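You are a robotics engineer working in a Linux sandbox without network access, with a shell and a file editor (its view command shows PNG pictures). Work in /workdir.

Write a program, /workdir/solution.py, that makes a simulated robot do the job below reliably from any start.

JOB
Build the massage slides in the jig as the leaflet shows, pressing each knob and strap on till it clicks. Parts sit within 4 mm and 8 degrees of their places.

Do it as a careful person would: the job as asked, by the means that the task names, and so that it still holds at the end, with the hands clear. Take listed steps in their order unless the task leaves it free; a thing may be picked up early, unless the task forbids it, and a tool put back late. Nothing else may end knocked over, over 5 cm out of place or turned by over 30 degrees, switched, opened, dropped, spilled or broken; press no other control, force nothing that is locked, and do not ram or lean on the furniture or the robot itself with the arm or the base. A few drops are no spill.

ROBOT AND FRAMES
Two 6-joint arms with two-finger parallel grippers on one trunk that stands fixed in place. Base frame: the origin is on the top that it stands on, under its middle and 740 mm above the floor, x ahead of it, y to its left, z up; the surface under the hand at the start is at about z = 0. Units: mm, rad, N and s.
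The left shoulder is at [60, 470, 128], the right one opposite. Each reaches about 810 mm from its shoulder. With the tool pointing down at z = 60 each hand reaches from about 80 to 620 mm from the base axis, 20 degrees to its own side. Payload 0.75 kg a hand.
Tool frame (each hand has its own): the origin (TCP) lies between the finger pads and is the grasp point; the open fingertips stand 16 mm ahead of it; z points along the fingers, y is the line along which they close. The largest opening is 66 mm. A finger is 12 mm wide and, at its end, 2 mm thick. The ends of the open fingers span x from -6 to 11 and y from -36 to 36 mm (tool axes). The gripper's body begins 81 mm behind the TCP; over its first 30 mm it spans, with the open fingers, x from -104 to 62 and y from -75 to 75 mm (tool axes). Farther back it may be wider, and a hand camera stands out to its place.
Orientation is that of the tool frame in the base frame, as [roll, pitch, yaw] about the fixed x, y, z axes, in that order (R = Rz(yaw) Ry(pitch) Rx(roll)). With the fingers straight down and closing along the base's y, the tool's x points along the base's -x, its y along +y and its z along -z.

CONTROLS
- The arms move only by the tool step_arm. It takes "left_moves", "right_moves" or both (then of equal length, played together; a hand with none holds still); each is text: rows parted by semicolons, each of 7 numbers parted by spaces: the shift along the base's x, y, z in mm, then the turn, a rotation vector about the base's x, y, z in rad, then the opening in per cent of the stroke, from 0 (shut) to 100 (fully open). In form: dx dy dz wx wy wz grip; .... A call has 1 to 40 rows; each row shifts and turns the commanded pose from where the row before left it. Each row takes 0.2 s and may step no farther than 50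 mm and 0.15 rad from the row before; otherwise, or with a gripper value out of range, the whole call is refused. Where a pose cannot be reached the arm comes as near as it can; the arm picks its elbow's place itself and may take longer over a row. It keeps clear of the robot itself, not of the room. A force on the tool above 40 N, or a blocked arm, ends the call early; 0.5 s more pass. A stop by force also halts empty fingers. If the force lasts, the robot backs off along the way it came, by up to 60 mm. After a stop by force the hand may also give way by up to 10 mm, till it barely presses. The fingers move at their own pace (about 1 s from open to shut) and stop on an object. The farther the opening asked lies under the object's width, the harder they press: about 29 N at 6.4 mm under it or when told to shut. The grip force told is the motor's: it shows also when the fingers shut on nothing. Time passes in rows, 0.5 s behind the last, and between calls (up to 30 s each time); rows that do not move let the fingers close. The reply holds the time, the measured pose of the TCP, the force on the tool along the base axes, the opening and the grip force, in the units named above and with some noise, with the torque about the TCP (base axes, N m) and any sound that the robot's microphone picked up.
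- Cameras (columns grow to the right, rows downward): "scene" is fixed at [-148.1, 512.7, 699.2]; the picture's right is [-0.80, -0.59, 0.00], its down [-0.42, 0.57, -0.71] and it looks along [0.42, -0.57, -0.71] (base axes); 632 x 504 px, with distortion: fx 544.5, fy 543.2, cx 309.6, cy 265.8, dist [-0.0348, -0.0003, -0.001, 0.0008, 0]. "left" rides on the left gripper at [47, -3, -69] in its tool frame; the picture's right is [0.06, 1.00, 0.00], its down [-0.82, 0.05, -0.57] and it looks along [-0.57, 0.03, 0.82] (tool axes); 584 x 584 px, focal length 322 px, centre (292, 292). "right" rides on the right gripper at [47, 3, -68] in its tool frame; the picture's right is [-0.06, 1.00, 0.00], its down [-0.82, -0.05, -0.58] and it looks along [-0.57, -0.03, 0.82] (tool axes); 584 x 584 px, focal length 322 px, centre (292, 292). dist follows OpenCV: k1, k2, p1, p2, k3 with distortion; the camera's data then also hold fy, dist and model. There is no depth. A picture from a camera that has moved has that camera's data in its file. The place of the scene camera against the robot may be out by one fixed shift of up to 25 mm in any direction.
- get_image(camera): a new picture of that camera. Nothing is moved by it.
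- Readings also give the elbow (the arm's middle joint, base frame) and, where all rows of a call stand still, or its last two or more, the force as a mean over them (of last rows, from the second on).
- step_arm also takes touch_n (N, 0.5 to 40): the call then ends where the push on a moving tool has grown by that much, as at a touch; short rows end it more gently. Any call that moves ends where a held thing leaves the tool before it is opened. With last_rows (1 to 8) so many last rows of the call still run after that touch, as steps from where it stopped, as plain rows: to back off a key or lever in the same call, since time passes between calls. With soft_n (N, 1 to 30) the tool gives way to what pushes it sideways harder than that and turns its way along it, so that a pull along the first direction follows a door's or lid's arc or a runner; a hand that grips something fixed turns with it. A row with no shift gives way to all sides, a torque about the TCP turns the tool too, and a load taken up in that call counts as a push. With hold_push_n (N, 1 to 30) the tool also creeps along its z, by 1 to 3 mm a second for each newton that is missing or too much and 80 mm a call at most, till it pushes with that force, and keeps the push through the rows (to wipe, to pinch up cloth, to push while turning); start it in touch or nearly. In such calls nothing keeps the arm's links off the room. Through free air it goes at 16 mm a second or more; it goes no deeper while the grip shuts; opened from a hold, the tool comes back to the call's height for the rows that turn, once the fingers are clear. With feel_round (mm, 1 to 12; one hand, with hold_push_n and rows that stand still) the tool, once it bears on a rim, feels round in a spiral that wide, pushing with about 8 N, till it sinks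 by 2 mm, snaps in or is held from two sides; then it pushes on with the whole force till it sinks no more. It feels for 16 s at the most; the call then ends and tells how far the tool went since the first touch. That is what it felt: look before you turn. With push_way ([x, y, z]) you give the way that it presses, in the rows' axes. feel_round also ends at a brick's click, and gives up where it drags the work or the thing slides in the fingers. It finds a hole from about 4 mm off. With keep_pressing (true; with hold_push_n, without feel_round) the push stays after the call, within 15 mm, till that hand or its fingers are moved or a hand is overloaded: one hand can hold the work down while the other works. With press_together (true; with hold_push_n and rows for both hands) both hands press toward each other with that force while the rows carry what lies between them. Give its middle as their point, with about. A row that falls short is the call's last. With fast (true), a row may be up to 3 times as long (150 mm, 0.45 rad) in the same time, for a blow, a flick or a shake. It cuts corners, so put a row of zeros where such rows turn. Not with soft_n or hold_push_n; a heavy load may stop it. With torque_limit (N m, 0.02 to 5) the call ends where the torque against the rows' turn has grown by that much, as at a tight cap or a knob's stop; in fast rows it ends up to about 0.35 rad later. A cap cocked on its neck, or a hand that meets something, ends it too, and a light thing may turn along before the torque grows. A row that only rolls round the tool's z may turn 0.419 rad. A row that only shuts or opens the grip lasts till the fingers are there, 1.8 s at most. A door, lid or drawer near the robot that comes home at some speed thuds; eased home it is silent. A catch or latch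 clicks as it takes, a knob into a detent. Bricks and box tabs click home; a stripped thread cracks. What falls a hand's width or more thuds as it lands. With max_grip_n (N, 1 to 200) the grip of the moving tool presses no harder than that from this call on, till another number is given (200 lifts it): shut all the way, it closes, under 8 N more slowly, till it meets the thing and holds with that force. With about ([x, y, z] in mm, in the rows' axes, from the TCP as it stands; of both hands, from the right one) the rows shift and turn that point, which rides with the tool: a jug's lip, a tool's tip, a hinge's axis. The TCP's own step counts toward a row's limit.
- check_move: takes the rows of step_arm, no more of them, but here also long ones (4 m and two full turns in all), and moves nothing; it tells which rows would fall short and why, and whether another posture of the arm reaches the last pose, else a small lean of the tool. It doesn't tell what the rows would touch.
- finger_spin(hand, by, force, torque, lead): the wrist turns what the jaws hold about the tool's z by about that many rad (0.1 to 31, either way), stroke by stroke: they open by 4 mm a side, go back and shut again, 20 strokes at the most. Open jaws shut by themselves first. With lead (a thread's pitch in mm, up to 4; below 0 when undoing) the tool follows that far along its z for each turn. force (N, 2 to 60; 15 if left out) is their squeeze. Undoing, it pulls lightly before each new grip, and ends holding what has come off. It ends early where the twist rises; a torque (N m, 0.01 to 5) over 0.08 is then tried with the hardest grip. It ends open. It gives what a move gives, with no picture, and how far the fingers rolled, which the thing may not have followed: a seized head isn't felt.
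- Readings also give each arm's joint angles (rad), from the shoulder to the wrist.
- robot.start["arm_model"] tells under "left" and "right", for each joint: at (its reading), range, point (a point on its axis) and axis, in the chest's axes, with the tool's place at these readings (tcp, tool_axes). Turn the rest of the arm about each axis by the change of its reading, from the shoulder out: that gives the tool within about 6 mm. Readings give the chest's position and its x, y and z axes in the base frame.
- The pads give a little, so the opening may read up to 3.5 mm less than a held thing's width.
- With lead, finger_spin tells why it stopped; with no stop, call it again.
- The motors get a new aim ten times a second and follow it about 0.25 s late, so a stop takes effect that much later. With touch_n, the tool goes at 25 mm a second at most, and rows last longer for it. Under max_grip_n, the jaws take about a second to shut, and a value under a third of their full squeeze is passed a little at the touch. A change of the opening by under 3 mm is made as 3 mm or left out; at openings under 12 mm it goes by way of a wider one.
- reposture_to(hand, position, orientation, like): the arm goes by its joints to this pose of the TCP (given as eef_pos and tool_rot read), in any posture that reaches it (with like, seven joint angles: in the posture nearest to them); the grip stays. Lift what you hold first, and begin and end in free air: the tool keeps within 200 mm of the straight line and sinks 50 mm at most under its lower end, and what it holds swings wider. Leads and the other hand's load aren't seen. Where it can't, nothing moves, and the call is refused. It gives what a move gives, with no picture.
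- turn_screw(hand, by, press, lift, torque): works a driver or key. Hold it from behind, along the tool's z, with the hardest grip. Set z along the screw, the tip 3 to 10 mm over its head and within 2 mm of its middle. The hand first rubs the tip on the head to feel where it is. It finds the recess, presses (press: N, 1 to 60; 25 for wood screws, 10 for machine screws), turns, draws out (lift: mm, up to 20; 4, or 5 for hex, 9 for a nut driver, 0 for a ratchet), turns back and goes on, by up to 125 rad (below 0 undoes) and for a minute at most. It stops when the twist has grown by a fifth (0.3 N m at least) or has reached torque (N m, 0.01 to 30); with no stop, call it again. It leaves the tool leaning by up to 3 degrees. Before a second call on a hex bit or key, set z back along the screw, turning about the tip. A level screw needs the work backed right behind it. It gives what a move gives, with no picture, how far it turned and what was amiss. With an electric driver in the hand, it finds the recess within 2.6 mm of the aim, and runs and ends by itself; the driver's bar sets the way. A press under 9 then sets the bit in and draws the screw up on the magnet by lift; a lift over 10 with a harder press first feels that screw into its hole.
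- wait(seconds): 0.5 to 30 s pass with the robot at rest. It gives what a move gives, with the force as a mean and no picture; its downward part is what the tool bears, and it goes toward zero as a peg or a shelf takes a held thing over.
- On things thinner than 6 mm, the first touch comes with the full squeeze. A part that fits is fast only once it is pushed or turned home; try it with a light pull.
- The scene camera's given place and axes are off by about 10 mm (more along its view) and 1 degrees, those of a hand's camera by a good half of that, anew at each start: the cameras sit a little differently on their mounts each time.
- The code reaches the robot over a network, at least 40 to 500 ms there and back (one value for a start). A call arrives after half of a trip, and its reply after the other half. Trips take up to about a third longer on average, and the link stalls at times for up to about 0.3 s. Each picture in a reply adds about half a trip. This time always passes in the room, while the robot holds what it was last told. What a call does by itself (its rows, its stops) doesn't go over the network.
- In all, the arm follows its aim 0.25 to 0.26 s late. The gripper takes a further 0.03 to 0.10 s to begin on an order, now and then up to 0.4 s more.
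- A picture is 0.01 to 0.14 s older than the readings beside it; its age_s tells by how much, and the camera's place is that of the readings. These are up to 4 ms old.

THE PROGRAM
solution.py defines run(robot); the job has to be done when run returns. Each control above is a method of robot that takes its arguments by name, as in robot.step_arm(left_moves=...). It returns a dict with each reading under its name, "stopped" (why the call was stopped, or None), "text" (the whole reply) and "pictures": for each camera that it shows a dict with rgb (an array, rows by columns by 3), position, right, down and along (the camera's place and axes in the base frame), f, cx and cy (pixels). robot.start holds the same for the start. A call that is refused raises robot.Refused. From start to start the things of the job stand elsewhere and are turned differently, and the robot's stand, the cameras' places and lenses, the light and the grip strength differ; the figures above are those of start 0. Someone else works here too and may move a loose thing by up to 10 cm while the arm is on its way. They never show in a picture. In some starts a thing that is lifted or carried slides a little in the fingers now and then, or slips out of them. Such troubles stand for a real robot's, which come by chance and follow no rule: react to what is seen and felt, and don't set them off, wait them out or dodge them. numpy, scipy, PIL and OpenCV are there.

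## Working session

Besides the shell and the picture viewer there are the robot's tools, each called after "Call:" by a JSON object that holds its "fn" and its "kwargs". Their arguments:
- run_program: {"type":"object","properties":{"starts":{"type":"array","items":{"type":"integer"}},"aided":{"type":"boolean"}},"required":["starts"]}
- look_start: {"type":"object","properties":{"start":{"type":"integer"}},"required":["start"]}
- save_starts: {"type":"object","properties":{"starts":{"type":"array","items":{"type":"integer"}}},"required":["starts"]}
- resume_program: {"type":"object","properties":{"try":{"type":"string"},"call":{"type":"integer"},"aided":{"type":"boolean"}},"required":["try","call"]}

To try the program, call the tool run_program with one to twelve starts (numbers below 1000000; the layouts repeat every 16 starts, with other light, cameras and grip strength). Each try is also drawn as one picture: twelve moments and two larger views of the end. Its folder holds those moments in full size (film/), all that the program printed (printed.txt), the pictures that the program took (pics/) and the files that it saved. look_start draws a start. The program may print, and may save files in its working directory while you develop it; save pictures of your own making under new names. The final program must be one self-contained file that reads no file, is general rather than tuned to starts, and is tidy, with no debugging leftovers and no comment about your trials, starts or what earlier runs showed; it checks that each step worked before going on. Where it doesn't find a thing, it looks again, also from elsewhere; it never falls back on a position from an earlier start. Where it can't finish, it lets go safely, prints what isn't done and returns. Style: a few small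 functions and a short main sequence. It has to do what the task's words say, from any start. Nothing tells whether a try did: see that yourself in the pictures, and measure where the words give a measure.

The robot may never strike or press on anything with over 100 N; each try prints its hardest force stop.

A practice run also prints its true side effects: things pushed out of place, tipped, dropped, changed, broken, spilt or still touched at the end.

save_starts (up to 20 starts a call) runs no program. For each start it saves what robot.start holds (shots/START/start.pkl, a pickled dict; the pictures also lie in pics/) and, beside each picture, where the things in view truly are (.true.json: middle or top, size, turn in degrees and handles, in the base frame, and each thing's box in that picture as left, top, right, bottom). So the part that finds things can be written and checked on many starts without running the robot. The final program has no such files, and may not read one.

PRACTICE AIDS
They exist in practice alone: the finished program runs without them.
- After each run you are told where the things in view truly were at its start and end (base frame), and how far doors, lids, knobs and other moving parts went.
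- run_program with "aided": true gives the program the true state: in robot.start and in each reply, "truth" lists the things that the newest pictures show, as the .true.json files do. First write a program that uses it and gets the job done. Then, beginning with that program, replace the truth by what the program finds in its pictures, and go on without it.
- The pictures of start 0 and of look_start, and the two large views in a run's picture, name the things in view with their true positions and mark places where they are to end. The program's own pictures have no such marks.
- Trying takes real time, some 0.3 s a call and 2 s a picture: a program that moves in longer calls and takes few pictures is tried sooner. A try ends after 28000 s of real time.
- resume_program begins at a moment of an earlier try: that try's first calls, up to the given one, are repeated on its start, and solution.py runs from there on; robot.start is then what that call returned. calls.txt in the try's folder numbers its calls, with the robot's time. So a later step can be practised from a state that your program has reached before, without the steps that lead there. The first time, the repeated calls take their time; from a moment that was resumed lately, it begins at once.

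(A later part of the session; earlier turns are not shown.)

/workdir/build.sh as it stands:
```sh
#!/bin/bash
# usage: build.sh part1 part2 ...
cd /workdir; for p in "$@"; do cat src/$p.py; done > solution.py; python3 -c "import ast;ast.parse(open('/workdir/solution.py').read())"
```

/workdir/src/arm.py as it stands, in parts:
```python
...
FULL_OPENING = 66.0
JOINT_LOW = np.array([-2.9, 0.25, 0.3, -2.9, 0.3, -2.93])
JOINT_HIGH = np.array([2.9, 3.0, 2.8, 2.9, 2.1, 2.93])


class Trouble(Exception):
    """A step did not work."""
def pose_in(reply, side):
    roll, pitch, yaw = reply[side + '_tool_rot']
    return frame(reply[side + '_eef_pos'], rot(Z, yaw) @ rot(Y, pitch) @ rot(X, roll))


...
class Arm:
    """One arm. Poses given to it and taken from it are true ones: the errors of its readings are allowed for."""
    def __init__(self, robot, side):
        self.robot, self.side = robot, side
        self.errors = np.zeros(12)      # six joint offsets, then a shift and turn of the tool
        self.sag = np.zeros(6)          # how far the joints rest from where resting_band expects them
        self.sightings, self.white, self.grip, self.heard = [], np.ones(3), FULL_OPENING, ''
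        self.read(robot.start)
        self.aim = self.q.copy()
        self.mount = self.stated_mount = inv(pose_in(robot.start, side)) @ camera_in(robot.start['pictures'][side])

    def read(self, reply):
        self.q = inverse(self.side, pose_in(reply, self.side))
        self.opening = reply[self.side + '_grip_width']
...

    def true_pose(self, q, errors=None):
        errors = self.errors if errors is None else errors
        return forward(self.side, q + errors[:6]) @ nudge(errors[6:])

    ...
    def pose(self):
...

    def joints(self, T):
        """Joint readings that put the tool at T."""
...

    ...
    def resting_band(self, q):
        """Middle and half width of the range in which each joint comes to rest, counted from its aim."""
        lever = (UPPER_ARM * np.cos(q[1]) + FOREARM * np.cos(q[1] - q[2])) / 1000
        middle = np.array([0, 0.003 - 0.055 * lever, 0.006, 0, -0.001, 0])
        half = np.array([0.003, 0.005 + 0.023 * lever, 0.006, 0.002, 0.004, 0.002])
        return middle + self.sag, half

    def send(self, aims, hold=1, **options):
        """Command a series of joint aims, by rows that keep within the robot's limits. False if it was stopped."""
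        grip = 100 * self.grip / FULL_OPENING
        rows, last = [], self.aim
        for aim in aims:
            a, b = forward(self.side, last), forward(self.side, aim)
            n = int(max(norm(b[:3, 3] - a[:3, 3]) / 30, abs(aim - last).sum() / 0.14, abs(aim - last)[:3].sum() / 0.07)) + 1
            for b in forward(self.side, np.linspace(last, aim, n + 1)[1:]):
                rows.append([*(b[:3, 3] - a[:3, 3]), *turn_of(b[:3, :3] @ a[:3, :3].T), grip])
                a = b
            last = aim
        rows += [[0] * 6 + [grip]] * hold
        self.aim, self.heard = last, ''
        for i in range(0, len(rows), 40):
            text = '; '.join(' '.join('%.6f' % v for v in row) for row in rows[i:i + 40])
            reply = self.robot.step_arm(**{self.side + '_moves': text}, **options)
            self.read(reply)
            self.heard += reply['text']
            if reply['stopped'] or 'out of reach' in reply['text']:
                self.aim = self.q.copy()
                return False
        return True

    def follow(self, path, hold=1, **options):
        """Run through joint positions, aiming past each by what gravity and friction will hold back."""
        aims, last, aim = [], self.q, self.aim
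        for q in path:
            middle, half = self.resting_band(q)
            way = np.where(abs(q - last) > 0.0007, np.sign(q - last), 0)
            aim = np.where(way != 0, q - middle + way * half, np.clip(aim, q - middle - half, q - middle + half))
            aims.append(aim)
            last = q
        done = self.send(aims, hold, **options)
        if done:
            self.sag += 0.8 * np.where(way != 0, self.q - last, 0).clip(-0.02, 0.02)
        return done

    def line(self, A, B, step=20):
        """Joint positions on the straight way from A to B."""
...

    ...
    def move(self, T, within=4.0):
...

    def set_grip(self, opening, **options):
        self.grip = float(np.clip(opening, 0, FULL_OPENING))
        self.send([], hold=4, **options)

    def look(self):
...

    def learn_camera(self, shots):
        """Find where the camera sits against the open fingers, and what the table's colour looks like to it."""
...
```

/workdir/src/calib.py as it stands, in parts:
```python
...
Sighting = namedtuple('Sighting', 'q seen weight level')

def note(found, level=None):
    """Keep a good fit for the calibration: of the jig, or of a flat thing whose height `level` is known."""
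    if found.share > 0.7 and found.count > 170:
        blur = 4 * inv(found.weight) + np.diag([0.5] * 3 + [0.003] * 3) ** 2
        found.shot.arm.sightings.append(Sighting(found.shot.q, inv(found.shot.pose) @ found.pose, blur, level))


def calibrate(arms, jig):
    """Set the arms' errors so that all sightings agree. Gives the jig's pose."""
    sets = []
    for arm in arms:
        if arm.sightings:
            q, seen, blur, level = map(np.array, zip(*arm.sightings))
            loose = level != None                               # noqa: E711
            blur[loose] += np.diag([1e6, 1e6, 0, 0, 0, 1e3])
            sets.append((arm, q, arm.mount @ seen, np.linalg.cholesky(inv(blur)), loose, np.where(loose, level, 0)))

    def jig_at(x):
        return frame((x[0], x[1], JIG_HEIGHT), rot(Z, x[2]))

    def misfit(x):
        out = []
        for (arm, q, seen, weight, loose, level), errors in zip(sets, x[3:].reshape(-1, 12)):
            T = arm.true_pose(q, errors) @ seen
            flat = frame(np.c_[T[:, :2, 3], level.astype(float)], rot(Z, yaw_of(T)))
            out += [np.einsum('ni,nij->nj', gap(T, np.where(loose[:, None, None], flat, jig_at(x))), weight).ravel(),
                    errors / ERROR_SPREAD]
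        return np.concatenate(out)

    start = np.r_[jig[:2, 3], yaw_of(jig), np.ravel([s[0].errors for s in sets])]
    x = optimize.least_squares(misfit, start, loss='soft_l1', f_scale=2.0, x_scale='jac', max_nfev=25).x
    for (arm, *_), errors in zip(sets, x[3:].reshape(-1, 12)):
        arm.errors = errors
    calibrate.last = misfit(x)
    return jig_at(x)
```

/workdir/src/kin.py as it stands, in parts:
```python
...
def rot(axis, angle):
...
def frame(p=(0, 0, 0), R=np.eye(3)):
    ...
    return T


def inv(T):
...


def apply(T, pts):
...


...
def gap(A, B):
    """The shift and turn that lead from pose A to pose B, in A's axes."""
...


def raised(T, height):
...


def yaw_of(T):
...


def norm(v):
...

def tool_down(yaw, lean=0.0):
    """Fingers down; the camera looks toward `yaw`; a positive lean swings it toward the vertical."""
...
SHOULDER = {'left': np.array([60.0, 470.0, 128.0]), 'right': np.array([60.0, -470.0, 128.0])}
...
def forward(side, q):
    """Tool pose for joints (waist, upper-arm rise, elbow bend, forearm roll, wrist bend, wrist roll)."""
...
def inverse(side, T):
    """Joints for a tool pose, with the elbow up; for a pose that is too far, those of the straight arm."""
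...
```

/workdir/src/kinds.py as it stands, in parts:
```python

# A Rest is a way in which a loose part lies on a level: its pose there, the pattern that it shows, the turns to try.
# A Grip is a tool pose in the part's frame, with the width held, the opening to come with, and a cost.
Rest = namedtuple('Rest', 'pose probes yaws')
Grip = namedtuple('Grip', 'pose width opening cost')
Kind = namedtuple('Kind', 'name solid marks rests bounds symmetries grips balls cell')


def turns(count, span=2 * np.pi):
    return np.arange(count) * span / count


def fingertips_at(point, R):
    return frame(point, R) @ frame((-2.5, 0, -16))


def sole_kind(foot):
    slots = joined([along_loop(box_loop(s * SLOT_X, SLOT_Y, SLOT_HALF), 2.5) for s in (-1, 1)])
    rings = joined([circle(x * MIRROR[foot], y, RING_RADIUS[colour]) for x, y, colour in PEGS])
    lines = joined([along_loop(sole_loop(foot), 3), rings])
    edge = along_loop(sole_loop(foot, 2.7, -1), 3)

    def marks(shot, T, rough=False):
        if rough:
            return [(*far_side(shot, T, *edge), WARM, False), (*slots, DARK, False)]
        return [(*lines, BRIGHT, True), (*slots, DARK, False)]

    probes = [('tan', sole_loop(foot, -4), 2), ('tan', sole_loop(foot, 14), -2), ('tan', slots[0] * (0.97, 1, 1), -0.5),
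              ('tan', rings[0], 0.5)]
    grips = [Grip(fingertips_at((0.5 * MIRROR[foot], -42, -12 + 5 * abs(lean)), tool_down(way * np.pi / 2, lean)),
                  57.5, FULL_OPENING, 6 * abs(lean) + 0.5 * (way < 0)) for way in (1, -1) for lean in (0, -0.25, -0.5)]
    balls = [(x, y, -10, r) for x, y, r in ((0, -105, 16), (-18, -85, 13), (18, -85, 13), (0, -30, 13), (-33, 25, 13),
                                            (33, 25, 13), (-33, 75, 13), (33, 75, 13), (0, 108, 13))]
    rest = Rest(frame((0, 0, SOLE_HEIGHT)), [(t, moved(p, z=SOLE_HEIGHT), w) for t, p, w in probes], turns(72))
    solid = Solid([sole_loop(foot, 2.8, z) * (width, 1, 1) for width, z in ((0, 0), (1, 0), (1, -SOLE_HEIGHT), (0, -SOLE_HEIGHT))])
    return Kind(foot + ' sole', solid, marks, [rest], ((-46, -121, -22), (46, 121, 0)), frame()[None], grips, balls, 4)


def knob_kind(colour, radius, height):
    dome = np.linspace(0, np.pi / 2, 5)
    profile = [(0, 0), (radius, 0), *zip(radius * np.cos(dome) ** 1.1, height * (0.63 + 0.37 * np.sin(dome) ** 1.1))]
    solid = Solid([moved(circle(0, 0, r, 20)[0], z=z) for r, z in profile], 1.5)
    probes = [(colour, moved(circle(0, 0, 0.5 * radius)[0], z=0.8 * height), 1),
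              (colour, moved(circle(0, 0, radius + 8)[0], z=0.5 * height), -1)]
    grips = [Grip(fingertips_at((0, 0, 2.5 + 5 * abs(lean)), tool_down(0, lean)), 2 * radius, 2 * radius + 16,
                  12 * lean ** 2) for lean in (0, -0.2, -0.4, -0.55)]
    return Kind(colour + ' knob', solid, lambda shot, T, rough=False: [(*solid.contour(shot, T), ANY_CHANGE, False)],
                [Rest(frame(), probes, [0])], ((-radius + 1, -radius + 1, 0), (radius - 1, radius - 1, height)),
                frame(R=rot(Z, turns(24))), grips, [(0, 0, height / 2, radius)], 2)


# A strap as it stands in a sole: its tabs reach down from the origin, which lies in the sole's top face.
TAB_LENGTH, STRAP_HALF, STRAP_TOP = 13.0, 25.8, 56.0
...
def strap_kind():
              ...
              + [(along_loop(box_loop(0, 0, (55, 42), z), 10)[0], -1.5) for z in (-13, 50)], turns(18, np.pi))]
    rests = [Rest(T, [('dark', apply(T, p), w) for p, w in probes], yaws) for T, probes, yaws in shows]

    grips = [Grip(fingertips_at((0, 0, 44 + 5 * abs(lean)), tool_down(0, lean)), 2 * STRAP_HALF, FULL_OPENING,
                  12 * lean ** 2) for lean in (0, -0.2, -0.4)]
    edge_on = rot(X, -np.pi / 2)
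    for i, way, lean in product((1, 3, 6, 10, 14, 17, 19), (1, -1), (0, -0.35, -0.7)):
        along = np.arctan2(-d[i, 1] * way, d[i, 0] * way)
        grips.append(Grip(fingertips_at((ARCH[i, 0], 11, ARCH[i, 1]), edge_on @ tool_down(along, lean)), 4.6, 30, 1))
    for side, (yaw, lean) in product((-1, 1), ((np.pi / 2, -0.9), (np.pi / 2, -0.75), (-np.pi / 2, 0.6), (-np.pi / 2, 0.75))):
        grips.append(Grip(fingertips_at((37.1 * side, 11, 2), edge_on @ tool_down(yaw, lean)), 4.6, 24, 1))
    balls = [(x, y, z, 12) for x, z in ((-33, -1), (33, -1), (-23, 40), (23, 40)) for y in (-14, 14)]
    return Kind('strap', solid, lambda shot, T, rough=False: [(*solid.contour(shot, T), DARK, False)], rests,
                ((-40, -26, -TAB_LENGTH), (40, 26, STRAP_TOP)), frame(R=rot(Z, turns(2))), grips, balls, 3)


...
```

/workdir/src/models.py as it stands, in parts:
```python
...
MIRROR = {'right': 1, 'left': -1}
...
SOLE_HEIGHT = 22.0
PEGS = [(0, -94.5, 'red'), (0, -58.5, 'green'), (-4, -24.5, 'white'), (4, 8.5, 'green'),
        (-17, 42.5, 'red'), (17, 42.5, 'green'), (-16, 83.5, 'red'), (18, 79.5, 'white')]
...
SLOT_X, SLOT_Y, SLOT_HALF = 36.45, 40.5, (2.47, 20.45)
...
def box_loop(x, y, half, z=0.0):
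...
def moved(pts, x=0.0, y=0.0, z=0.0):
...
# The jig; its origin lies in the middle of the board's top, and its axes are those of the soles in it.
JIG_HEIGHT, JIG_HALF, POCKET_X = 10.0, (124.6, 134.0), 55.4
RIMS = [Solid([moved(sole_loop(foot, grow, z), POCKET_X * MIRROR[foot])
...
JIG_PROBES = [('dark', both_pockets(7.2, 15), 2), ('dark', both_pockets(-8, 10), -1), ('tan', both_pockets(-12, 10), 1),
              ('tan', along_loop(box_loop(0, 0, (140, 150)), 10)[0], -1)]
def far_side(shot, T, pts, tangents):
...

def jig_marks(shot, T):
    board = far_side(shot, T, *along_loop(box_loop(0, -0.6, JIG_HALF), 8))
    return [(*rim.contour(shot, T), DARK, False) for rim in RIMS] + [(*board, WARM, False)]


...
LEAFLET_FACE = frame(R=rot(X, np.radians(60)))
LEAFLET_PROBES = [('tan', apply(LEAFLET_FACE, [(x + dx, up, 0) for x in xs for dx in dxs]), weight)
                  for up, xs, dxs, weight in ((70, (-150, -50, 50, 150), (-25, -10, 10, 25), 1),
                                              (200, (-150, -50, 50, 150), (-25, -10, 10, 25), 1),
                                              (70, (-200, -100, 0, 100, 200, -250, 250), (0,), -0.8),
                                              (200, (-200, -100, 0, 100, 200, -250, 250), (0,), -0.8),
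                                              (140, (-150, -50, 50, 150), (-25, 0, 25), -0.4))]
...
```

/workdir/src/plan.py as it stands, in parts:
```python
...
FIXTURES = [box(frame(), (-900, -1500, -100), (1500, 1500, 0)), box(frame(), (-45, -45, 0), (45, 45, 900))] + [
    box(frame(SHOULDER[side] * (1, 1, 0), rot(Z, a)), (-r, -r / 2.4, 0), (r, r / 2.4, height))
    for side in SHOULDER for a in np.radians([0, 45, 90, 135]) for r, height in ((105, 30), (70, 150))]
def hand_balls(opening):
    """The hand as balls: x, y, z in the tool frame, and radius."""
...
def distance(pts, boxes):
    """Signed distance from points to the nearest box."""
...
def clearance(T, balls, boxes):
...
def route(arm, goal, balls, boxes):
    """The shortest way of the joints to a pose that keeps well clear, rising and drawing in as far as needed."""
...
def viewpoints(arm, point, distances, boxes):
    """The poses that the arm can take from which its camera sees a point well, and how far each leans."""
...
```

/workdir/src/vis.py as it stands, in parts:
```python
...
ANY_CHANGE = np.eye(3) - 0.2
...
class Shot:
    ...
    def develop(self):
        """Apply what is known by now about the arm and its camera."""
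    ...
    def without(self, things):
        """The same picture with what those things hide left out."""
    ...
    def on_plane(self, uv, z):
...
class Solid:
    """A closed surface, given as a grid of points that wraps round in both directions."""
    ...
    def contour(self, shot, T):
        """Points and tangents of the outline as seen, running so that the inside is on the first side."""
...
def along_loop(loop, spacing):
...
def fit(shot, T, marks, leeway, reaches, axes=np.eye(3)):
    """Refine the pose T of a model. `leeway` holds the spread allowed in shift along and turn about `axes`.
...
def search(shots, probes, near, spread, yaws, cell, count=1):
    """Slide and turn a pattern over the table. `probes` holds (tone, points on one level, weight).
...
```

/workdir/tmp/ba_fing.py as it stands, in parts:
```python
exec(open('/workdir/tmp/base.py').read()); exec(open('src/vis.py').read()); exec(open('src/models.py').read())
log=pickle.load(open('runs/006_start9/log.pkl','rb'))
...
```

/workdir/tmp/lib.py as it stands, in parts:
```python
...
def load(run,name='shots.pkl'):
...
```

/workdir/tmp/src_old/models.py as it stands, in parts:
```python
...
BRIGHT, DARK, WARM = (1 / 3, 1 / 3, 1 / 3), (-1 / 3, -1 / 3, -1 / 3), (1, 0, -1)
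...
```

```bash
cd /workdir; python3 - <<'EOF'
p='src/arm.py'; s=open(p).read()
s=s.replace("""JOINT_HIGH = np.array([2.9, 3.0, 2.8, 2.9, 2.1, 2.93])
""","""JOINT_HIGH = np.array([2.9, 3.0, 2.8, 2.9, 2.1, 2.93])
JOINT_STIFFNESS = 1000 * np.array([150.0, 350, 450, 60, 80, 60])
""")
s=s.replace("""        self.read(robot.start)
        self.aim = self.q.copy()
""","""        self.rest_at(robot.start)
""")
s=s.replace("""    def true_pose(self, q""","""    def rest_at(self, reply):
        \"\"\"Make the pose that was read the commanded one.\"\"\"
        self.aim = inverse(self.side, pose_in(reply, self.side))
        self.read(self.robot.reposture_to(hand=self.side, position=reply[self.side + '_eef_pos'],
                                          orientation=reply[self.side + '_tool_rot'],
                                          like=reply[self.side + '_joint angles']))

    def true_pose(self, q""")
s=s.replace("""        middle = np.array([0, 0.003 - 0.055 * lever, 0.006, 0, -0.001, 0])
        half = np.array([0.003, 0.005 + 0.023 * lever, 0.006, 0.002, 0.004, 0.002])
""","""        middle = np.array([0, 0.009 - 0.067 * lever, 0.002, 0, 0, 0])
        half = np.array([0.0015, 0.001 + 0.04 * lever, 0.005, 0.0015, 0.003, 0.0015])
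""")
s=s.replace("""            if reply['stopped'] or 'out of reach' in reply['text']:
                self.aim = self.q.copy()
                return False
""","""            if reply['stopped']:
                self.aim = self.q.copy()
                return False
            if 'out of reach' in reply['text']:
                self.rest_at(reply)
                return False
""")
s=s.replace("self.aim, self.heard = last, ''","self.aim = last")
s=s.replace('''    def follow(self, path, hold=1, **options):''','''    def follow(self, path, learn=True):''')
s=s.replace('''        done = self.send(aims, hold, **options)
        if done:''','''        done = self.send(aims)
        if done and learn:''')
s=s.replace('''    def set_grip(self, opening, **options):
        self.grip = float(np.clip(opening, 0, FULL_OPENING))
        self.send([], hold=4, **options)
''','''    def push(self, force):
        """Press down harder by that force, by aiming each joint as far as it will give."""
        lever = (forward(self.side, self.q + 1e-4 * np.eye(6)) - forward(self.side, self.q))[:, 2, 3] / 1e-4
        return self.send([self.aim - force * lever / JOINT_STIFFNESS], hold=2)

    def set_grip(self, opening):
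        self.grip = float(np.clip(opening, 0, FULL_OPENING))
        self.send([], hold=4)
''')
open(p,'w').write(s)

p='src/models.py'; s=open(p).read()
s=s.replace("def jig_marks(shot, T):","def jig_marks(shot, T, rough=False):")
s=s.replace("JIG_HEIGHT, JIG_HALF, POCKET_X = 10.0,","JIG_HEIGHT, JIG_HALF, POCKET_X = 10.0,")
open(p,'w').write(s)

p='src/kinds.py'; s=open(p).read()
s=s.replace(s[s.index("# A Rest is"):s.index("def turns(")],'''# A Rest is a way in which a loose part lies on a level: its pose there, the pattern that it shows, the turns to try.
# A Grip is a tool pose in the part's frame, with the width held, the opening to come with, a cost, and whether
# the part can be put in its place by it.
# A Kind tells how many of a part there are, how it looks (solid, marks, rests; the grid to search on, the share of
# marks that must agree, how far a fit may turn it), what room it takes (bounds, balls) and how it is handled
# (symmetries, grips, the heights over its place from which to look, and the one at which it begins to go in).
Rest = namedtuple('Rest', 'pose probes yaws')
Grip = namedtuple('Grip', 'pose width opening cost final', defaults=(True,))
Kind = namedtuple('Kind', 'name count solid marks rests cell least sway bounds balls symmetries grips hovers entry',
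                  defaults=(None,) * 5)


''')
s=s.replace("""    return Kind(foot + ' sole', solid, marks, [rest], ((-46, -121, -22), (46, 121, 0)), frame()[None], grips, balls, 4)""",
"""    return Kind(foot + ' sole', 1, solid, marks, [rest], 4, 0.7, 0.1, ((-46, -121, -22), (46, 121, 0)), balls,
                frame()[None], grips, (70, 14), 7)""")
s=s.replace("def knob_kind(colour, radius, height):","def knob_kind(colour, count, radius, height):")
s=s.replace("profile = [(0, 0), (radius, 0), *zip(","profile = [(0, 0), (radius - 0.8, 0), (radius, 0.8),\n               *zip(")
s=s.replace("fingertips_at((0, 0, 2.5 + 5 * abs(lean)), tool_down(0, lean)), 2 * radius, 2 * radius + 16,","fingertips_at((0, 0, 3 + 5 * abs(lean)), tool_down(0, lean)), 2 * radius, 2 * radius + 13,")
s=s.replace(s[s.index("    return Kind(colour + ' knob'"):s.index("# A strap as it stands")],'''    return Kind(colour + ' knob', count, solid, outline_marks(solid, ANY_CHANGE), [Rest(frame(), probes, [0])], 2, 0.65, 1e-4,
                ((-radius + 1, -radius + 1, 0), (radius - 1, radius - 1, height)), [(0, 0, height / 2, radius)],
                frame(R=rot(Z, turns(24))), grips, (28, 12), 7)


''')
s=s.replace("def sole_kind(foot):",'''def outline_marks(solid, weights):
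    return lambda shot, T, rough=False: [(*solid.contour(shot, T), weights, False)]


def sole_kind(foot):''')
s=s.replace("4.6, 30, 1))","4.6, 30, 1, False))").replace("4.6, 24, 1))","4.6, 24, 1, False))")
s=s.replace(s[s.index("    return Kind('strap'"):],'''    return Kind('strap', 2, solid, outline_marks(solid, DARK), rests, 3, 0.87, 0.05,
                ((-40, -26, -TAB_LENGTH), (40, 26, STRAP_TOP)), balls, frame(R=rot(Z, turns(2))), grips, (32, 18), TAB_LENGTH)


def tray_kind(half=(104, 56), floor=4.0):
    probes = [('tray', along_loop(box_loop(0, 0, np.add(half, grow), floor), 6)[0], weight)
              for grow, weight in ((-9, 1), (9, -1))]
    edge = along_loop(box_loop(0, 0, half, 2), 5)
    return Kind('tray', 2, slab((-half[0], -half[1], -floor), (*half, 0)),
                lambda shot, T, rough=False: [(*far_side(shot, T, *edge), DARK, False)],
                [Rest(frame((0, 0, floor)), probes, turns(36, np.pi))], 5, 0.5, 0.01, ((-half[0], -half[1], -floor), (*half, 0)))


def slab(low, high):
    middle, half = np.add(low, high) / 2, np.subtract(high, low) / 2
    return Solid([box_loop(*middle[:2], half[:2] * k, z) for k, z in ((0, low[2]), (1, low[2]), (1, high[2]), (0, high[2]))])


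SOLES = {foot: sole_kind(foot) for foot in MIRROR}
KNOBS = {'red': knob_kind('red', 6, 11.8, 16.3), 'green': knob_kind('green', 6, 9.85, 14.6),
         'white': knob_kind('white', 4, 8.15, 14.1)}
STRAP, TRAY = strap_kind(), tray_kind()
JIG = Kind('jig', 1, None, jig_marks, None, 5, 0.6, 0.02, ((-125, -135, -10), (125, 135, 7)))
LEAFLET = Kind('leaflet', 1, slab((-215, 0, -2), (215, 305, 0)), None, None, 5, 0.7, 0, ((-215, -150, -220), (215, 310, 0)))


def refit(shot, kind, T, shift=8.0):
    """The pose of a resting part that is thought to lie about at T."""
    reach = float(np.clip(shift * shot.f / norm(shot.pose[:3, 3] - T[:3, 3]), 4, 25))
    spin = 0.1 if kind.sway > 1e-3 else kind.sway
    rough = fit(shot, T, lambda s, P: kind.marks(s, P, True), (shift, shift, 1.5, 1e-3, 1e-3, spin), (reach, reach, reach / 2, 4))
    return fit(shot, rough.pose, kind.marks, (shift, shift, 2 + 60 * kind.sway, kind.sway, kind.sway, spin), (5, 4, 3, 2))


def agrees(found, kind):
    return found.share > kind.least and found.count > 25


def spot(shot, kind, near, spread, level=0.0):
    """Fits of the parts of a kind that a picture shows around a place, the best first."""
    found = []
    for rest in kind.rests:
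        probes = [(tone, moved(pts, z=level), weight) for tone, pts, weight in rest.probes]
        found += [refit(shot, kind, raised(T, level) @ rest.pose)
                  for score, T in search([shot], probes, near, spread, rest.yaws, kind.cell, kind.count) if score > 0.4]
    return sorted((f for f in found if agrees(f, kind)), key=lambda f: -f.count * f.share)
''')
open(p,'w').write(s)

p='src/calib.py'; s=open(p).read()
s=s.replace(s[s.index("def note("):s.index("def calibrate(")],'''def note(shot, kind, T, level=np.nan):
    """Keep a good fit for the calibration: of the jig, or of a loose flat thing whose height `level` is known."""
    found = fit(shot, T, kind.marks, [15] * 3 + [0.06] * 3, (4, 3, 2))
    if found.share > 0.7 and found.count > 170:
        blur = 4 * inv(found.weight) + np.diag([0.5] * 3 + [0.003] * 3) ** 2
        shot.arm.sightings.append(Sighting(shot.q, inv(shot.pose) @ found.pose, blur, level))


''')
s=s.replace("loose = level != None                               # noqa: E711","loose = np.isfinite(level)").replace("level.astype(float)","level").replace("    calibrate.last = misfit(x)\n","    LOG('  calibration', len(misfit(x)) // 6, abs(misfit(x)).max(), misfit(x).std())\n")
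open(p,'w').write(s)

p='src/plan.py'; s=open(p).read()
s+='''

# ---------------------------------------------------------------- choosing arm, grip and way

BACK = frame((0, 0, -50))
Hop = namedtuple('Hop', 'arm grip local target last')


def grip_costs(arm, kind, poses, boxes):
    """For each pose of a part and each grip: the cost of the best of the grip's symmetric forms, and which that is."""
    T = poses[:, None, None] @ kind.symmetries @ np.array([grip.pose for grip in kind.grips])[:, None]
    q = arm.joints(T)
    slack = np.min([arm.slack(P) for P in (T, T @ BACK, raised(T, 45))], 0)
    cost = np.where(slack > 0, 0.2 * abs(q[..., 5]) + 0.5 * abs(q[..., 3]) + 10 * np.maximum(0, 0.15 - slack), np.inf)
    for i, grip in enumerate(kind.grips):
        reached = np.isfinite(cost[:, i])
        room = np.min([clearance(P, hand_balls(grip.opening), boxes) for P in (T[:, i][reached], T[:, i][reached] @ BACK)], 0)
        cost[:, i][reached] += np.where(room > -2, grip.cost + np.maximum(0, 2 - room), np.inf)
    return cost.min(2), cost.argmin(2)


def first_hop(arms, kind, start, goal, stops, boxes):
    """The first move on the cheapest way of a part from start to goal, on which it may be set down at `stops`."""
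    poses = np.array([start, goal, *stops])
    cost, form = (np.hstack(x) for x in zip(*(grip_costs(arm, kind, poses, boxes) for arm in arms)))
    to_go = np.where([grip.final for _ in arms for grip in kind.grips], cost[1], np.inf)
    target = np.ones(len(to_go), int)
    for _ in range(4 if len(stops) else 0):
        by_stop = cost[2:] + (cost[2:] + to_go).min(1, keepdims=True) + 5
        target = np.where(by_stop.min(0) < to_go, by_stop.argmin(0) + 2, target)
        to_go = np.minimum(to_go, by_stop.min(0))
    best = (cost[0] + to_go).argmin()
    LOG('  plan', kind.name, len(stops), 'cost', cost[0, best], to_go[best], 'grip', divmod(best, len(kind.grips)), 'to', target[best], poses[target[best]][:3, 3], np.degrees(yaw_of(poses[target[best]])))
    if np.isfinite(cost[0, best] + to_go[best]):
        arm, grip = arms[best // len(kind.grips)], kind.grips[best % len(kind.grips)]
        here, there = kind.symmetries[form[[0, target[best]], best]]
        return Hop(arm, grip, here @ grip.pose, poses[target[best]] @ there @ inv(here), target[best] == 1)
'''
open(p,'w').write(s)
EOF
cat > src/world.py <<'EOF'


# ---------------------------------------------------------------- the bench

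SURVEY = [(170, 690, 0), (300, 660, 0), (260, 420, 0), (400, 480, -0.2), (400, 200, -0.2), (300, 170, 0), (170, 200, 0)]
UPRIGHT_YAWS = np.radians(np.arange(-130, -49, 4))
WORK_AREA = np.array([(25, -690), (720, 560)])      # x in the base frame, y counted from the jig


class Thing:
    """Something on the table: where it was last seen, and whether it is in its place."""

    def __init__(self, kind, pose):
        self.kind, self.pose, self.placed = kind, pose, False

    @property
    def at(self):
        return apply(self.pose, np.mean(self.kind.bounds, 0))

    @property
    def box(self):
        return box(self.pose, *self.kind.bounds)


class Bench:
    """The two arms and all that is known about the table."""

    def __init__(self, robot):
        self.arms = [Arm(robot, side) for side in SHOULDER]
        self.jig = self.working = None
        self.things, self.shots, self.misses = [], [], []
        self.dice = np.random.default_rng(0)

    def all(self, *kinds):
        return [t for t in self.things if any(t.kind is kind for kind in kinds)]

    def obstacles(self, but=None):
        return FIXTURES + [t.box for t in self.things if t is not but]

    def in_work_area(self, pts):
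        p = pts[..., :2] - (0, self.jig.at[1])
        return ((p > WORK_AREA[0]) & (p < WORK_AREA[1])).all(-1)

    def level_at(self, point):
        """The height of whatever a small part would lie on there."""
        under = [t.pose[2, 3] for t in self.all(JIG, TRAY, *SOLES.values())
                 if (abs(apply(inv(t.pose), point)[:2]) < t.kind.bounds[1][:2]).all()]
        return round(max(under, default=0))

    def go(self, arm, goal, within=6.0, load=None):
        """Take one arm to a pose, with the other one out of its way. `load` is the part that it holds."""
        if self.working not in (None, arm):
            self.park(self.working)
        self.working = arm
        balls = hand_balls(max(arm.opening, arm.grip))
        if load:
            carried = np.array(load.kind.balls, float)
            carried[:, :3] = apply(inv(arm.pose) @ load.pose, carried[:, :3])
            balls = np.vstack([balls, carried])
        arm.run(route(arm, goal, balls, self.obstacles(load)), within)

    def park(self, arm):
        self.go(arm, frame((280, -MIRROR[arm.side] * 620, 320), tool_down(0)), 20)
        self.working = None

    def look_from(self, arm, T):
        arm.grip = FULL_OPENING
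        self.go(arm, T, 12)
        return arm.look()

    def look_at(self, point):
        """A picture of a place, from one of the easier viewpoints."""
        choices = []
        for arm in self.arms:
            views, lean = viewpoints(arm, point, (240, 300), self.obstacles())
            cost = 3 * lean + abs(arm.joints(views)) @ (0, 0, 0, 1, 0, 0.4) + 0.6 * (arm is not self.working)
            choices += zip(cost + self.dice.random(len(cost)), [arm] * len(cost), views)
        if choices:
            return self.look_from(*min(choices, key=lambda c: c[0])[1:])

    def collect(self, kind, sights):
        """Add the parts of a kind that are new in some pictures. `sights` holds (picture, place, spread)."""
        fits = []
        for shot, near, spread in sights:
            levels = {self.level_at(near + (x, y, 0)) for x, y in product(np.linspace(-spread, spread, 9), repeat=2)}
            for level in levels if kind.cell < 4 else [0]:
                fits += [f for f in spot(shot.without(self.all(kind, LEAFLET)), kind, near, spread, level)
                         if kind.cell >= 4 or self.level_at(Thing(kind, f.pose).at) == level]
        for found in sorted(fits, key=lambda f: -f.count * f.share ** 3):
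            new = Thing(kind, found.pose)
            taken = FIXTURES[1:] + [t.box for t in self.all(kind)]
            doubts = sum(k is kind and norm(place - new.at) < 15 for k, place in self.misses)
            if len(self.all(kind)) < kind.count and self.in_work_area(new.at) and distance(new.at, taken) > 5 and doubts < 2:
                self.things.append(new)
                LOG('  found', kind.name, new.at, found.share, found.count, 'truth', near_truth(new))

    def hunt(self, kinds, hints):
        """Look at the hinted places, then at ever farther ones, until no part of those kinds is missing."""
        grid = [np.array((x, y + self.jig.at[1], 0)) for x in (100, 250, 400, 550) for y in range(-600, 501, 180)]
        grid.sort(key=lambda p: norm(p - hints).min())
        for point in 2 * [*hints, *hints, *grid]:
            missing = [kind for kind in kinds if len(self.all(kind)) < kind.count]
            if not missing:
                return
            LOG('  hunt', [k.name for k in missing], point)
            shot = self.look_at(point)
            for kind in missing if shot else []:
                self.collect(kind, [(shot, point, 170)])
        raise Trouble('a %s was not found' % missing[0].name)

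    def lose(self, thing):
        self.things.remove(thing)
        self.misses.append((thing.kind, thing.at))

    def survey(self):
        self.park(self.arms[1])
        self.shots = []
        for arm in self.arms:
            shots = [self.look_from(arm, frame((x, -MIRROR[arm.side] * y, 330), tool_down(0, lean))) for x, y, lean in SURVEY]
            arm.learn_camera(shots)
            self.shots += shots

    def recalibrate(self):
        self.jig.pose = calibrate(self.arms, self.jig.pose)
        for shot in self.shots:
            shot.develop()

    def find_jig(self):
        fits = [f for shot in self.shots for f in spot_jig(shot, (330, 0), 520)]
        if not fits:
            raise Trouble('the jig was not found')
        self.jig = Thing(JIG, max(fits, key=lambda f: f.count).pose)
        self.things = [self.jig]
        for found in fits:
            if norm(found.pose[:3, 3] - self.jig.at) < 150:
                note(found.shot, JIG, found.pose)
        for shot, kind in product(self.shots, SOLES.values()):
            for found in spot(shot, kind, *sight_of(shot)[1:]):
                note(shot, kind, found.pose, SOLE_HEIGHT)
        self.recalibrate()

    def find_leaflet(self):
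        shots = [s for s in self.shots if np.isnan([seen.level for seen in s.arm.sightings]).any()]
        score, T = search(shots, LEAFLET_PROBES, apply(self.jig.pose, (0, 220, 0)), 170, UPRIGHT_YAWS, 5)[0]
        best = max((fit(s, T, leaflet_marks, [15, 15, 3, 0.01, 0.01, 0.06], (10, 8, 5, 3, 2)) for s in shots),
                   key=lambda f: f.count * f.share)
        self.things.append(Thing(LEAFLET, (best.pose if agrees(best, LEAFLET) else T) @ LEAFLET_FACE))

    def calibrate_on(self, arm, thing, count):
        """Look at the jig or a sole from postures that differ as much as they can."""
        views, lean = viewpoints(arm, thing.at, (240, 320, 420), self.obstacles())
        q = arm.joints(views)
        easy = (abs(q[:, 5]) < 2.0) & (abs(q[:, 3]) < 0.7) & (views[:, 2, 3] < 330)
        views, q, lean = views[easy], q[easy], lean[easy]
        taken, picks = [s.q for s in arm.sightings] or [arm.q], []
        for _ in range(min(count, len(views))):
            picks.append((norm((q[:, None] - taken) * (2, 2, 2, 1.5, 1, 0.6)).min(1) - lean).argmax())
            taken.append(q[picks[-1]])
        for i in sorted(picks, key=lambda i: q[i, 5]):
            shot = self.look_from(arm, views[i])
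            self.shots.append(shot)
            for found in spot_jig(shot, thing.at, 100) if thing is self.jig else spot(shot, thing.kind, thing.at, 140):
                note(shot, thing.kind, found.pose, np.nan if thing is self.jig else SOLE_HEIGHT)
        self.recalibrate()
        LOG('calibrated', arm.side, thing.kind.name, len(picks), len(arm.sightings), self.jig.pose[:2, 3], np.degrees(arm.errors[:6]), arm.errors[6:9], np.degrees(arm.errors[9:]))

    def take_stock(self, kinds):
        """Find the large parts anew, in the pictures so far and, if need be, in more."""
        self.things = self.all(JIG, LEAFLET)
        for kind in kinds:
            self.collect(kind, [sight_of(shot) for shot in self.shots])
        self.hunt(kinds, apply(self.jig.pose, [(400, 0, 0), (-400, 0, 0)]))

    def get_to_know(self):
        self.survey()
        self.find_jig()
        self.find_leaflet()
        self.take_stock(SOLES.values())
        for arm in self.arms[::-1]:
            self.calibrate_on(arm, self.jig, 5)
            self.calibrate_on(arm, min(self.all(*SOLES.values()), key=lambda t: norm(t.at - SHOULDER[arm.side])), 3)
        self.take_stock([*SOLES.values(), TRAY, STRAP])
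        self.hunt(KNOBS.values(), np.array([t.at for t in self.all(TRAY)]))

    def free_stops(self, thing):
        """Poses in which a part could be laid down on the bare table."""
        kind, boxes = thing.kind, self.obstacles(thing)[1:]
        spots = [(x, y + self.jig.at[1], 0) for x in range(70, 480, 40) for y in range(-600, 501, 40)]
        yaws = turns(1 if len(kind.symmetries) > 2 else 12)
        poses = np.concatenate([frame(np.array(spots)[:, None], rot(Z, yaws)).reshape(-1, 4, 4) @ rest.pose for rest in kind.rests])
        balls = np.array(kind.balls, float)
        poses = poses[self.in_work_area(apply(poses, balls[:, :3]) - (25, 0, 0)).all(1)]
        poses = poses[clearance(poses, balls, [box(frame(), (0, 0, 0), (1, 1, 1))] + boxes) > 22]
        return self.dice.permutation(poses)[:700]


def sight_of(shot):
    """A picture with the place that it shows best, and how far round it."""
    return shot, shot.on_plane(shot.centre * (1, 0.65), 0), int(shot.pose[2, 3])


def spot_jig(shot, near, spread):
    score, T = search([shot], JIG_PROBES, near, spread, UPRIGHT_YAWS, JIG.cell)[0]
    found = score > 0.2 and fit(shot, raised(T, JIG_HEIGHT), jig_marks, [15] * 3 + [0.06] * 3, (10, 10, 6, 4, 3, 2))
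    return [found] if found and found.share > 0.7 else []
EOF
cat > src/work.py <<'EOF'


# ---------------------------------------------------------------- handling a part

class Errand:
    """One arm takes a part and brings it to its place, or to a stop on the way there."""

    def __init__(self, bench, thing, hop):
        self.bench, self.thing, self.hop = bench, thing, hop
        self.arm, self.kind, self.held = hop.arm, thing.kind, None

    def others(self, *but):
        """The parts that may hide something in a picture."""
        return [t for t in self.bench.all(STRAP, *KNOBS.values(), *SOLES.values()) if t not in but]

    def find_lying(self, shot, shift):
        """Bring the part's pose up to date. Gives the shift and turn from where it was thought to be."""
        shot = shot.without([t for t in self.others(self.thing) if t.at[2] > self.thing.at[2] - 12])
        found = refit(shot, self.kind, self.thing.pose, shift)
        LOG('  lying', self.kind.name, found.share, found.count, gap(self.thing.pose, found.pose), 'truth', near_truth(Thing(self.kind, found.pose))); KEEP(shot, 'lying', self.kind, found.pose)
        if not agrees(found, self.kind):
            self.bench.lose(self.thing)
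            raise Trouble('the %s is not where it was' % self.kind.name)
        change, self.thing.pose = gap(self.thing.pose, found.pose), found.pose
        return change

    def find_held(self):
        """Take a picture, and measure in it how the part sits in the fingers."""
        shot = self.arm.look()
        squash = (min(1, (self.arm.opening + 1) / self.hop.grip.width) if 'sole' in self.kind.name else 1, 1, 1)
        sway = self.kind.sway

        def marks(s, T):
            return [(pts * squash, tangents * squash, *look) for pts, tangents, *look in self.kind.marks(s, T)]

        found = fit(shot, shot.tool @ self.held, marks, (3, 1.5, 2.5, sway, 2 * sway, sway), (16, 12, 8, 5, 3, 2), shot.tool[:3, :3])
        LOG('  held', found.share, found.count, gap(self.held, inv(shot.tool) @ found.pose), (inv(shot.tool) @ found.pose)[:3, 3], 'open', self.arm.opening); KEEP(shot, 'held', self.kind, found.pose)
        if found.share < 0.6 or found.count < 20:
            raise Trouble('the %s does not sit well in the fingers' % self.kind.name)
        self.held, self.thing.pose = inv(shot.tool) @ found.pose, found.pose
        return shot

    def holds(self):
        return self.arm.grip == 0 and self.arm.opening > max(0.8, 0.6 * self.hop.grip.width - 3)

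    def take(self):
        arm, thing, local = self.arm, self.thing, self.hop.local
        arm.grip = self.hop.grip.opening
        self.bench.go(arm, thing.pose @ local @ BACK, 3)
        change = self.find_lying(arm.look(), 8)
        if norm(change[:3]) > 15 or norm(change[3:]) > 0.2:
            raise Trouble('the %s has been moved' % self.kind.name)
        arm.move(thing.pose @ local @ frame((0, 0, -22)), 2)
        arm.move(thing.pose @ local, 1.2)
        self.held = inv(arm.pose) @ thing.pose
        arm.set_grip(0)
        LOG('  gripped', arm.opening, arm.force, gap(thing.pose @ local, arm.pose))
        if not self.holds():
            raise Trouble('the fingers shut beside the %s' % self.kind.name)
        arm.move(raised(arm.pose, 40), 6)
        self.find_held()

    def carry_over(self, pose, height):
        self.thing.pose = self.arm.pose @ self.held
        self.bench.go(self.arm, raised(pose, height) @ inv(self.held), 2.5, self.thing)

    def lower(self, pose, heights):
        """Go down in short steps, each of which makes up for the error of the one before."""
        for height in heights:
            if not self.arm.follow(self.arm.line(self.arm.pose, raised(pose, height) @ inv(self.held))[-1:], height > self.kind.entry):
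                raise Trouble('the %s was stopped on its way down' % self.kind.name)
            LOG('   down', height, (self.arm.pose @ self.held)[:3, 3] - pose[:3, 3], self.arm.force)

    def release(self):
        """Open the fingers and draw back. Gives a picture from there."""
        self.thing.pose = self.arm.pose @ self.held
        self.arm.set_grip(self.hop.grip.opening)
        self.arm.move(self.arm.pose @ BACK, 8)
        return self.arm.look()

    def set_down(self, pose):
        self.carry_over(pose, 35)
        self.find_held()
        self.lower(pose, (15, 8, 3, 0, -2))
        self.find_lying(self.release(), 8)

    def align(self, base, seat):
        """Hover ever lower over the part's place, measuring both in each picture. Gives the part's goal."""
        form = inv(base.pose @ seat) @ self.hop.target
        form = min(self.kind.symmetries, key=lambda S: norm(gap(form, S)[3:]))
        for i, height in enumerate(self.kind.hovers):
            if i:
                self.arm.move(raised(base.pose @ seat @ form, height) @ inv(self.held), 1.5)
            else:
                self.carry_over(base.pose @ seat @ form, height)
            shot = self.find_held().without([t for t in self.others(base) if t.at[2] > base.at[2]])
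            found = fit(shot, base.pose, base.kind.marks, [3] * 3 + [0.015] * 3, (12, 8, 5, 3, 2))
            LOG('  base', found.share, found.count, gap(base.pose, found.pose)); KEEP(shot, 'base', base.kind, found.pose)
            if agrees(found, base.kind):
                base.pose = found.pose
            elif base is not self.bench.jig:
                raise Trouble('the %s is not seen under the %s' % (base.kind.name, self.kind.name))
        return base.pose @ seat @ form

    def press(self, goal):
        """Push the part on until it clicks; where it stands on a rim, let the hand feel for the way in."""
        arm, entry = self.arm, self.kind.entry
        self.lower(goal, (entry + 2.5, entry + 0.5, entry - 2.5, entry / 3, 0))
        arm.heard = ''
        for force in (8, 6, 6, 6, 6):
            arm.push(force)
            off = (arm.pose @ self.held)[:3, 3] - goal[:3, 3]
            LOG('   push', off, arm.force)
            if 'snap' in arm.heard or off[2] > entry - 2.5:
                break
        if 'snap' not in arm.heard:
            arm.send([], hold=5, hold_push_n=28, feel_round=3, push_way=[0, 0, -1])
            LOG('   felt', (arm.pose @ self.held)[:3, 3] - goal[:3, 3], arm.force)
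        return 'snap' in arm.heard

    def put_in_place(self, base, seat):
        for _ in range(3):
            goal = self.align(base, seat)
            if base is self.bench.jig:
                self.lower(goal, (10, 7.5, 4, 0, -3))
                return self.check_seated(goal, seat)
            if self.press(goal):
                KEEP(self.arm.look(), 'seated', self.kind, goal, base=base.pose, held=self.held, seat=seat, basekind=base.kind.name)
                self.release()
                self.thing.pose, self.thing.placed = goal, True
                return
            self.arm.move(raised(self.arm.pose, 25), 6)
        raise Trouble('the %s did not click' % self.kind.name)

    def check_seated(self, goal, seat):
        shot = self.release()
        self.thing.pose = goal
        self.find_lying(shot, 4)
        jig = fit(shot.without(self.others()), self.bench.jig.pose, jig_marks, [3] * 3 + [0.015] * 3, (8, 5, 3, 2))
        off = gap(jig.pose @ seat, self.thing.pose)
        LOG('  seated', jig.share, jig.count, off)
        if norm(off[:2]) > 3.2 or off[2] > 2.5 or norm(off[3:]) > 0.035:
            raise Trouble('the %s does not lie flat in its pocket' % self.kind.name)
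        self.thing.placed = True

    def give_up(self, origin):
        """After trouble: lay a part that is still held back where it came from; else open and draw back."""
        if self.holds():
            self.arm.move(raised(self.arm.pose, 20), 8)
            self.carry_over(origin, 35)
            self.lower(origin, (15, 8, 3, 0))
            self.release()
        elif self.arm.grip == 0:
            self.release()
            self.bench.lose(self.thing)


def choose(bench, kind, goal, later):
    """The loose part to use for a goal, so that those for the later goals have the shortest ways, too."""
    if len(bench.all(kind)) < kind.count:
        bench.hunt([kind], np.array([[place for k, place in bench.misses if k is kind][-1] * (1, 1, 0)]))
    loose = [t for t in bench.all(kind) if not t.placed]
    ways = [[norm(t.at - T[:3, 3]) ** 2 for t in loose] for T in (goal, *later)]
    return loose[optimize.linear_sum_assignment(ways)[1][0]]


def install(bench, kind, base, seat, later=()):
    """Bring a part of a kind to its seat on a base, in as many moves and attempts as that takes."""
    for _ in range(12):
        thing = choose(bench, kind, base.pose @ seat, later)
        task = (bench.arms, kind, thing.pose, base.pose @ seat)
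        hop = first_hop(*task, [], bench.obstacles(thing)) or first_hop(*task, bench.free_stops(thing), bench.obstacles(thing))
        if not hop:
            raise Trouble('no way was found for the %s' % kind.name)
        errand, origin = Errand(bench, thing, hop), thing.pose
        try:
            errand.take()
            if hop.last:
                errand.put_in_place(base, seat)
                return thing
            errand.set_down(hop.target)
        except Trouble as why:
            LOG('TROUBLE', why)
            errand.give_up(origin)
    raise Trouble('a %s could not be put in its place' % kind.name)


def build(bench):
    bench.get_to_know()
    soles = {foot: install(bench, kind, bench.jig, frame((POCKET_X * MIRROR[foot], 0, SOLE_HEIGHT)))
             for foot, kind in SOLES.items()}
    steps = [(kind, [(soles[foot], frame((x * MIRROR[foot], y, 0))) for foot in soles for x, y, c in PEGS if c == colour])
             for colour, kind in KNOBS.items()] + [(STRAP, [(sole, frame((0, SLOT_Y, 0))) for sole in soles.values()])]
    for kind, seats in steps[SKIP:]:
        for i, (sole, seat) in enumerate(seats):
            install(bench, kind, sole, seat, [s.pose @ T for s, T in seats[i + 1:]])
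            LOG('DONE', kind.name, i)
EOF
cat > src/dbg.py <<'EOF'


import pickle as _pk, time as _tm, traceback as _tb
np.set_printoptions(suppress=True, linewidth=220, precision=2)
class Logged:
    """dev only: records every call"""
    me = None
    def __init__(self, robot):
        self._r = robot; self.start = robot.start; self.Refused = robot.Refused; self.n = 0; self.truth = robot.start.get('truth'); Logged.me = self; self.last = robot.start
    def __getattr__(self, name):
        def call(**k):
            r = getattr(self._r, name)(**k); self.n += 1
            if r.get('truth'): self.truth = r['truth']
            if name != 'get_image': self.last = r
            lines = [l[:200] for l in r['text'].split('\n') if l and 'joints allow' not in l and not l.startswith(('left_', 'right_', 'chest', 'clock', 'stops so far'))]
            if name == 'get_image': lines = [l for l in lines if 'heard' in l]
            if lines: LOG('   said:', lines)
            return r
        return call
_log = open('log.txt', 'w'); _t0 = _tm.time(); _kept = open('kept.pkl', 'wb')
def LOG(*a):
    print('[%d %ds]' % (Logged.me.n, _tm.time() - _t0), *[round(float(x), 2) if isinstance(x, (float, np.floating)) else x for x in a], file=_log, flush=True)
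def dump(name, x):
    with open(name, 'wb') as f: _pk.dump(x, f)
def KEEP(shot, tag, kind, pose, **k):
    a = shot.arm
    _pk.dump(dict(jpg=cv2.imencode('.jpg', shot.raw, [1, 97])[1], white=a.white.copy(), q=shot.q.copy(), side=a.side, mount=a.mount.copy(), opening=shot.opening, truth=a.robot.truth, n=a.robot.n, errors=a.errors.copy(), tag=tag, kind=kind.name, pose=pose, free=cv2.imencode('.png', shot.free)[1], **k), _kept); _kept.flush()
def near_truth(thing):
    c = [(np.array(t['centre']) - thing.at, t['tilt']) for t in (Logged.me.truth or []) if thing.kind.name.split()[0] in t['name'] and norm(np.array(t['centre']) - thing.at) < 60]
    return min(c, key=lambda x: norm(x[0])) if c else None
def run(robot):
    robot = Logged(robot)
    try:
        bench = Bench(robot)
        build(bench)
        bench.park(bench.working)
        LOG('ALL DONE'); print('all done')
    except Exception as e:
        LOG(_tb.format_exc()); print(repr(e))
EOF
echo "SKIP = 0" > src/cfg.py
./build.sh kin vis models arm kinds calib plan world work dbg cfg
```

```text
(no output)
```

Call:
{"fn": "run_program", "kwargs": {"starts": [9], "aided": true}}

```text
start 9: the program ran to its end; ended at 2123 s after 863 calls; force stops 0; side effects: none; picture: runs/015_start9/film.png
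truly, at the start (base frame, mm): left-foot massage sole middle [350.0, 450.0, 15.0], turned 58.0 degrees; right-foot massage sole middle [272.0, -390.0, 15.0], turned 63.0 degrees; large red knob middle [246.0, 175.0, 12.0], turned -94.0 degrees; ribbed green knob middle [294.0, 171.0, 11.0], turned -94.0 degrees; small white knob middle [250.0, 223.0, 11.0], turned -94.0 degrees; ribbed green knob middle [202.0, 226.0, 11.0], turned -94.0 degrees; large red knob middle [150.0, 182.0, 12.0], turned -94.0 degrees; ribbed green knob middle [198.0, 178.0, 11.0], turned -94.0 degrees; large red knob middle [298.0, 219.0, 12.0], turned -94.0 degrees; small white knob middle [154.0, 230.0, 11.0], turned -94.0 degrees; sandal strap middle [482.0, 266.0, 26.0], turned 173.0 degrees; large red knob middle [354.0, -226.0, 12.0], turned -93.0 degrees; ribbed green knob middle [261.0, -173.0, 11.0], turned -93.0 degrees; small white knob middle [258.0, -221.0, 11.0], turned -93.0 degrees; ribbed green knob middle [308.0, -176.0, 11.0], turned -93.0 degrees; large red knob middle [306.0, -224.0, 12.0], turned -93.0 degrees
truly, at the end (base frame, mm): left-foot massage sole middle [319.0, 56.0, 24.0], turned -90.0 degrees; right-foot massage sole middle [320.0, -56.0, 24.0], turned -91.0 degrees; large red knob middle [362.0, 39.0, 39.0], turned -94.0 degrees; ribbed green knob middle [362.0, 73.0, 39.0], turned -154.0 degrees; small white knob middle [399.0, 74.0, 38.0], turned -95.0 degrees; ribbed green knob middle [328.0, 60.0, 39.0], turned -95.0 degrees; large red knob middle [225.0, 56.0, 39.0], turned -79.0 degrees; ribbed green knob middle [261.0, 56.0, 39.0], turned -80.0 degrees; large red knob middle [403.0, 40.0, 39.0], turned -95.0 degrees; small white knob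 middle [295.0, 52.0, 38.0], turned -79.0 degrees; sandal strap middle [481.0, 262.0, 26.0], turned 172.0 degrees; large red knob middle [363.0, -40.0, 39.0], turned -78.0 degrees; ribbed green knob middle [262.0, -56.0, 39.0], turned -110.0 degrees; small white knob middle [296.0, -52.0, 38.0], turned -94.0 degrees; ribbed green knob middle [329.0, -60.0, 39.0], turned -78.0 degrees; large red knob middle [226.0, -56.0, 39.0], turned -78.0 degrees
Trouble('a strap was not found')
```

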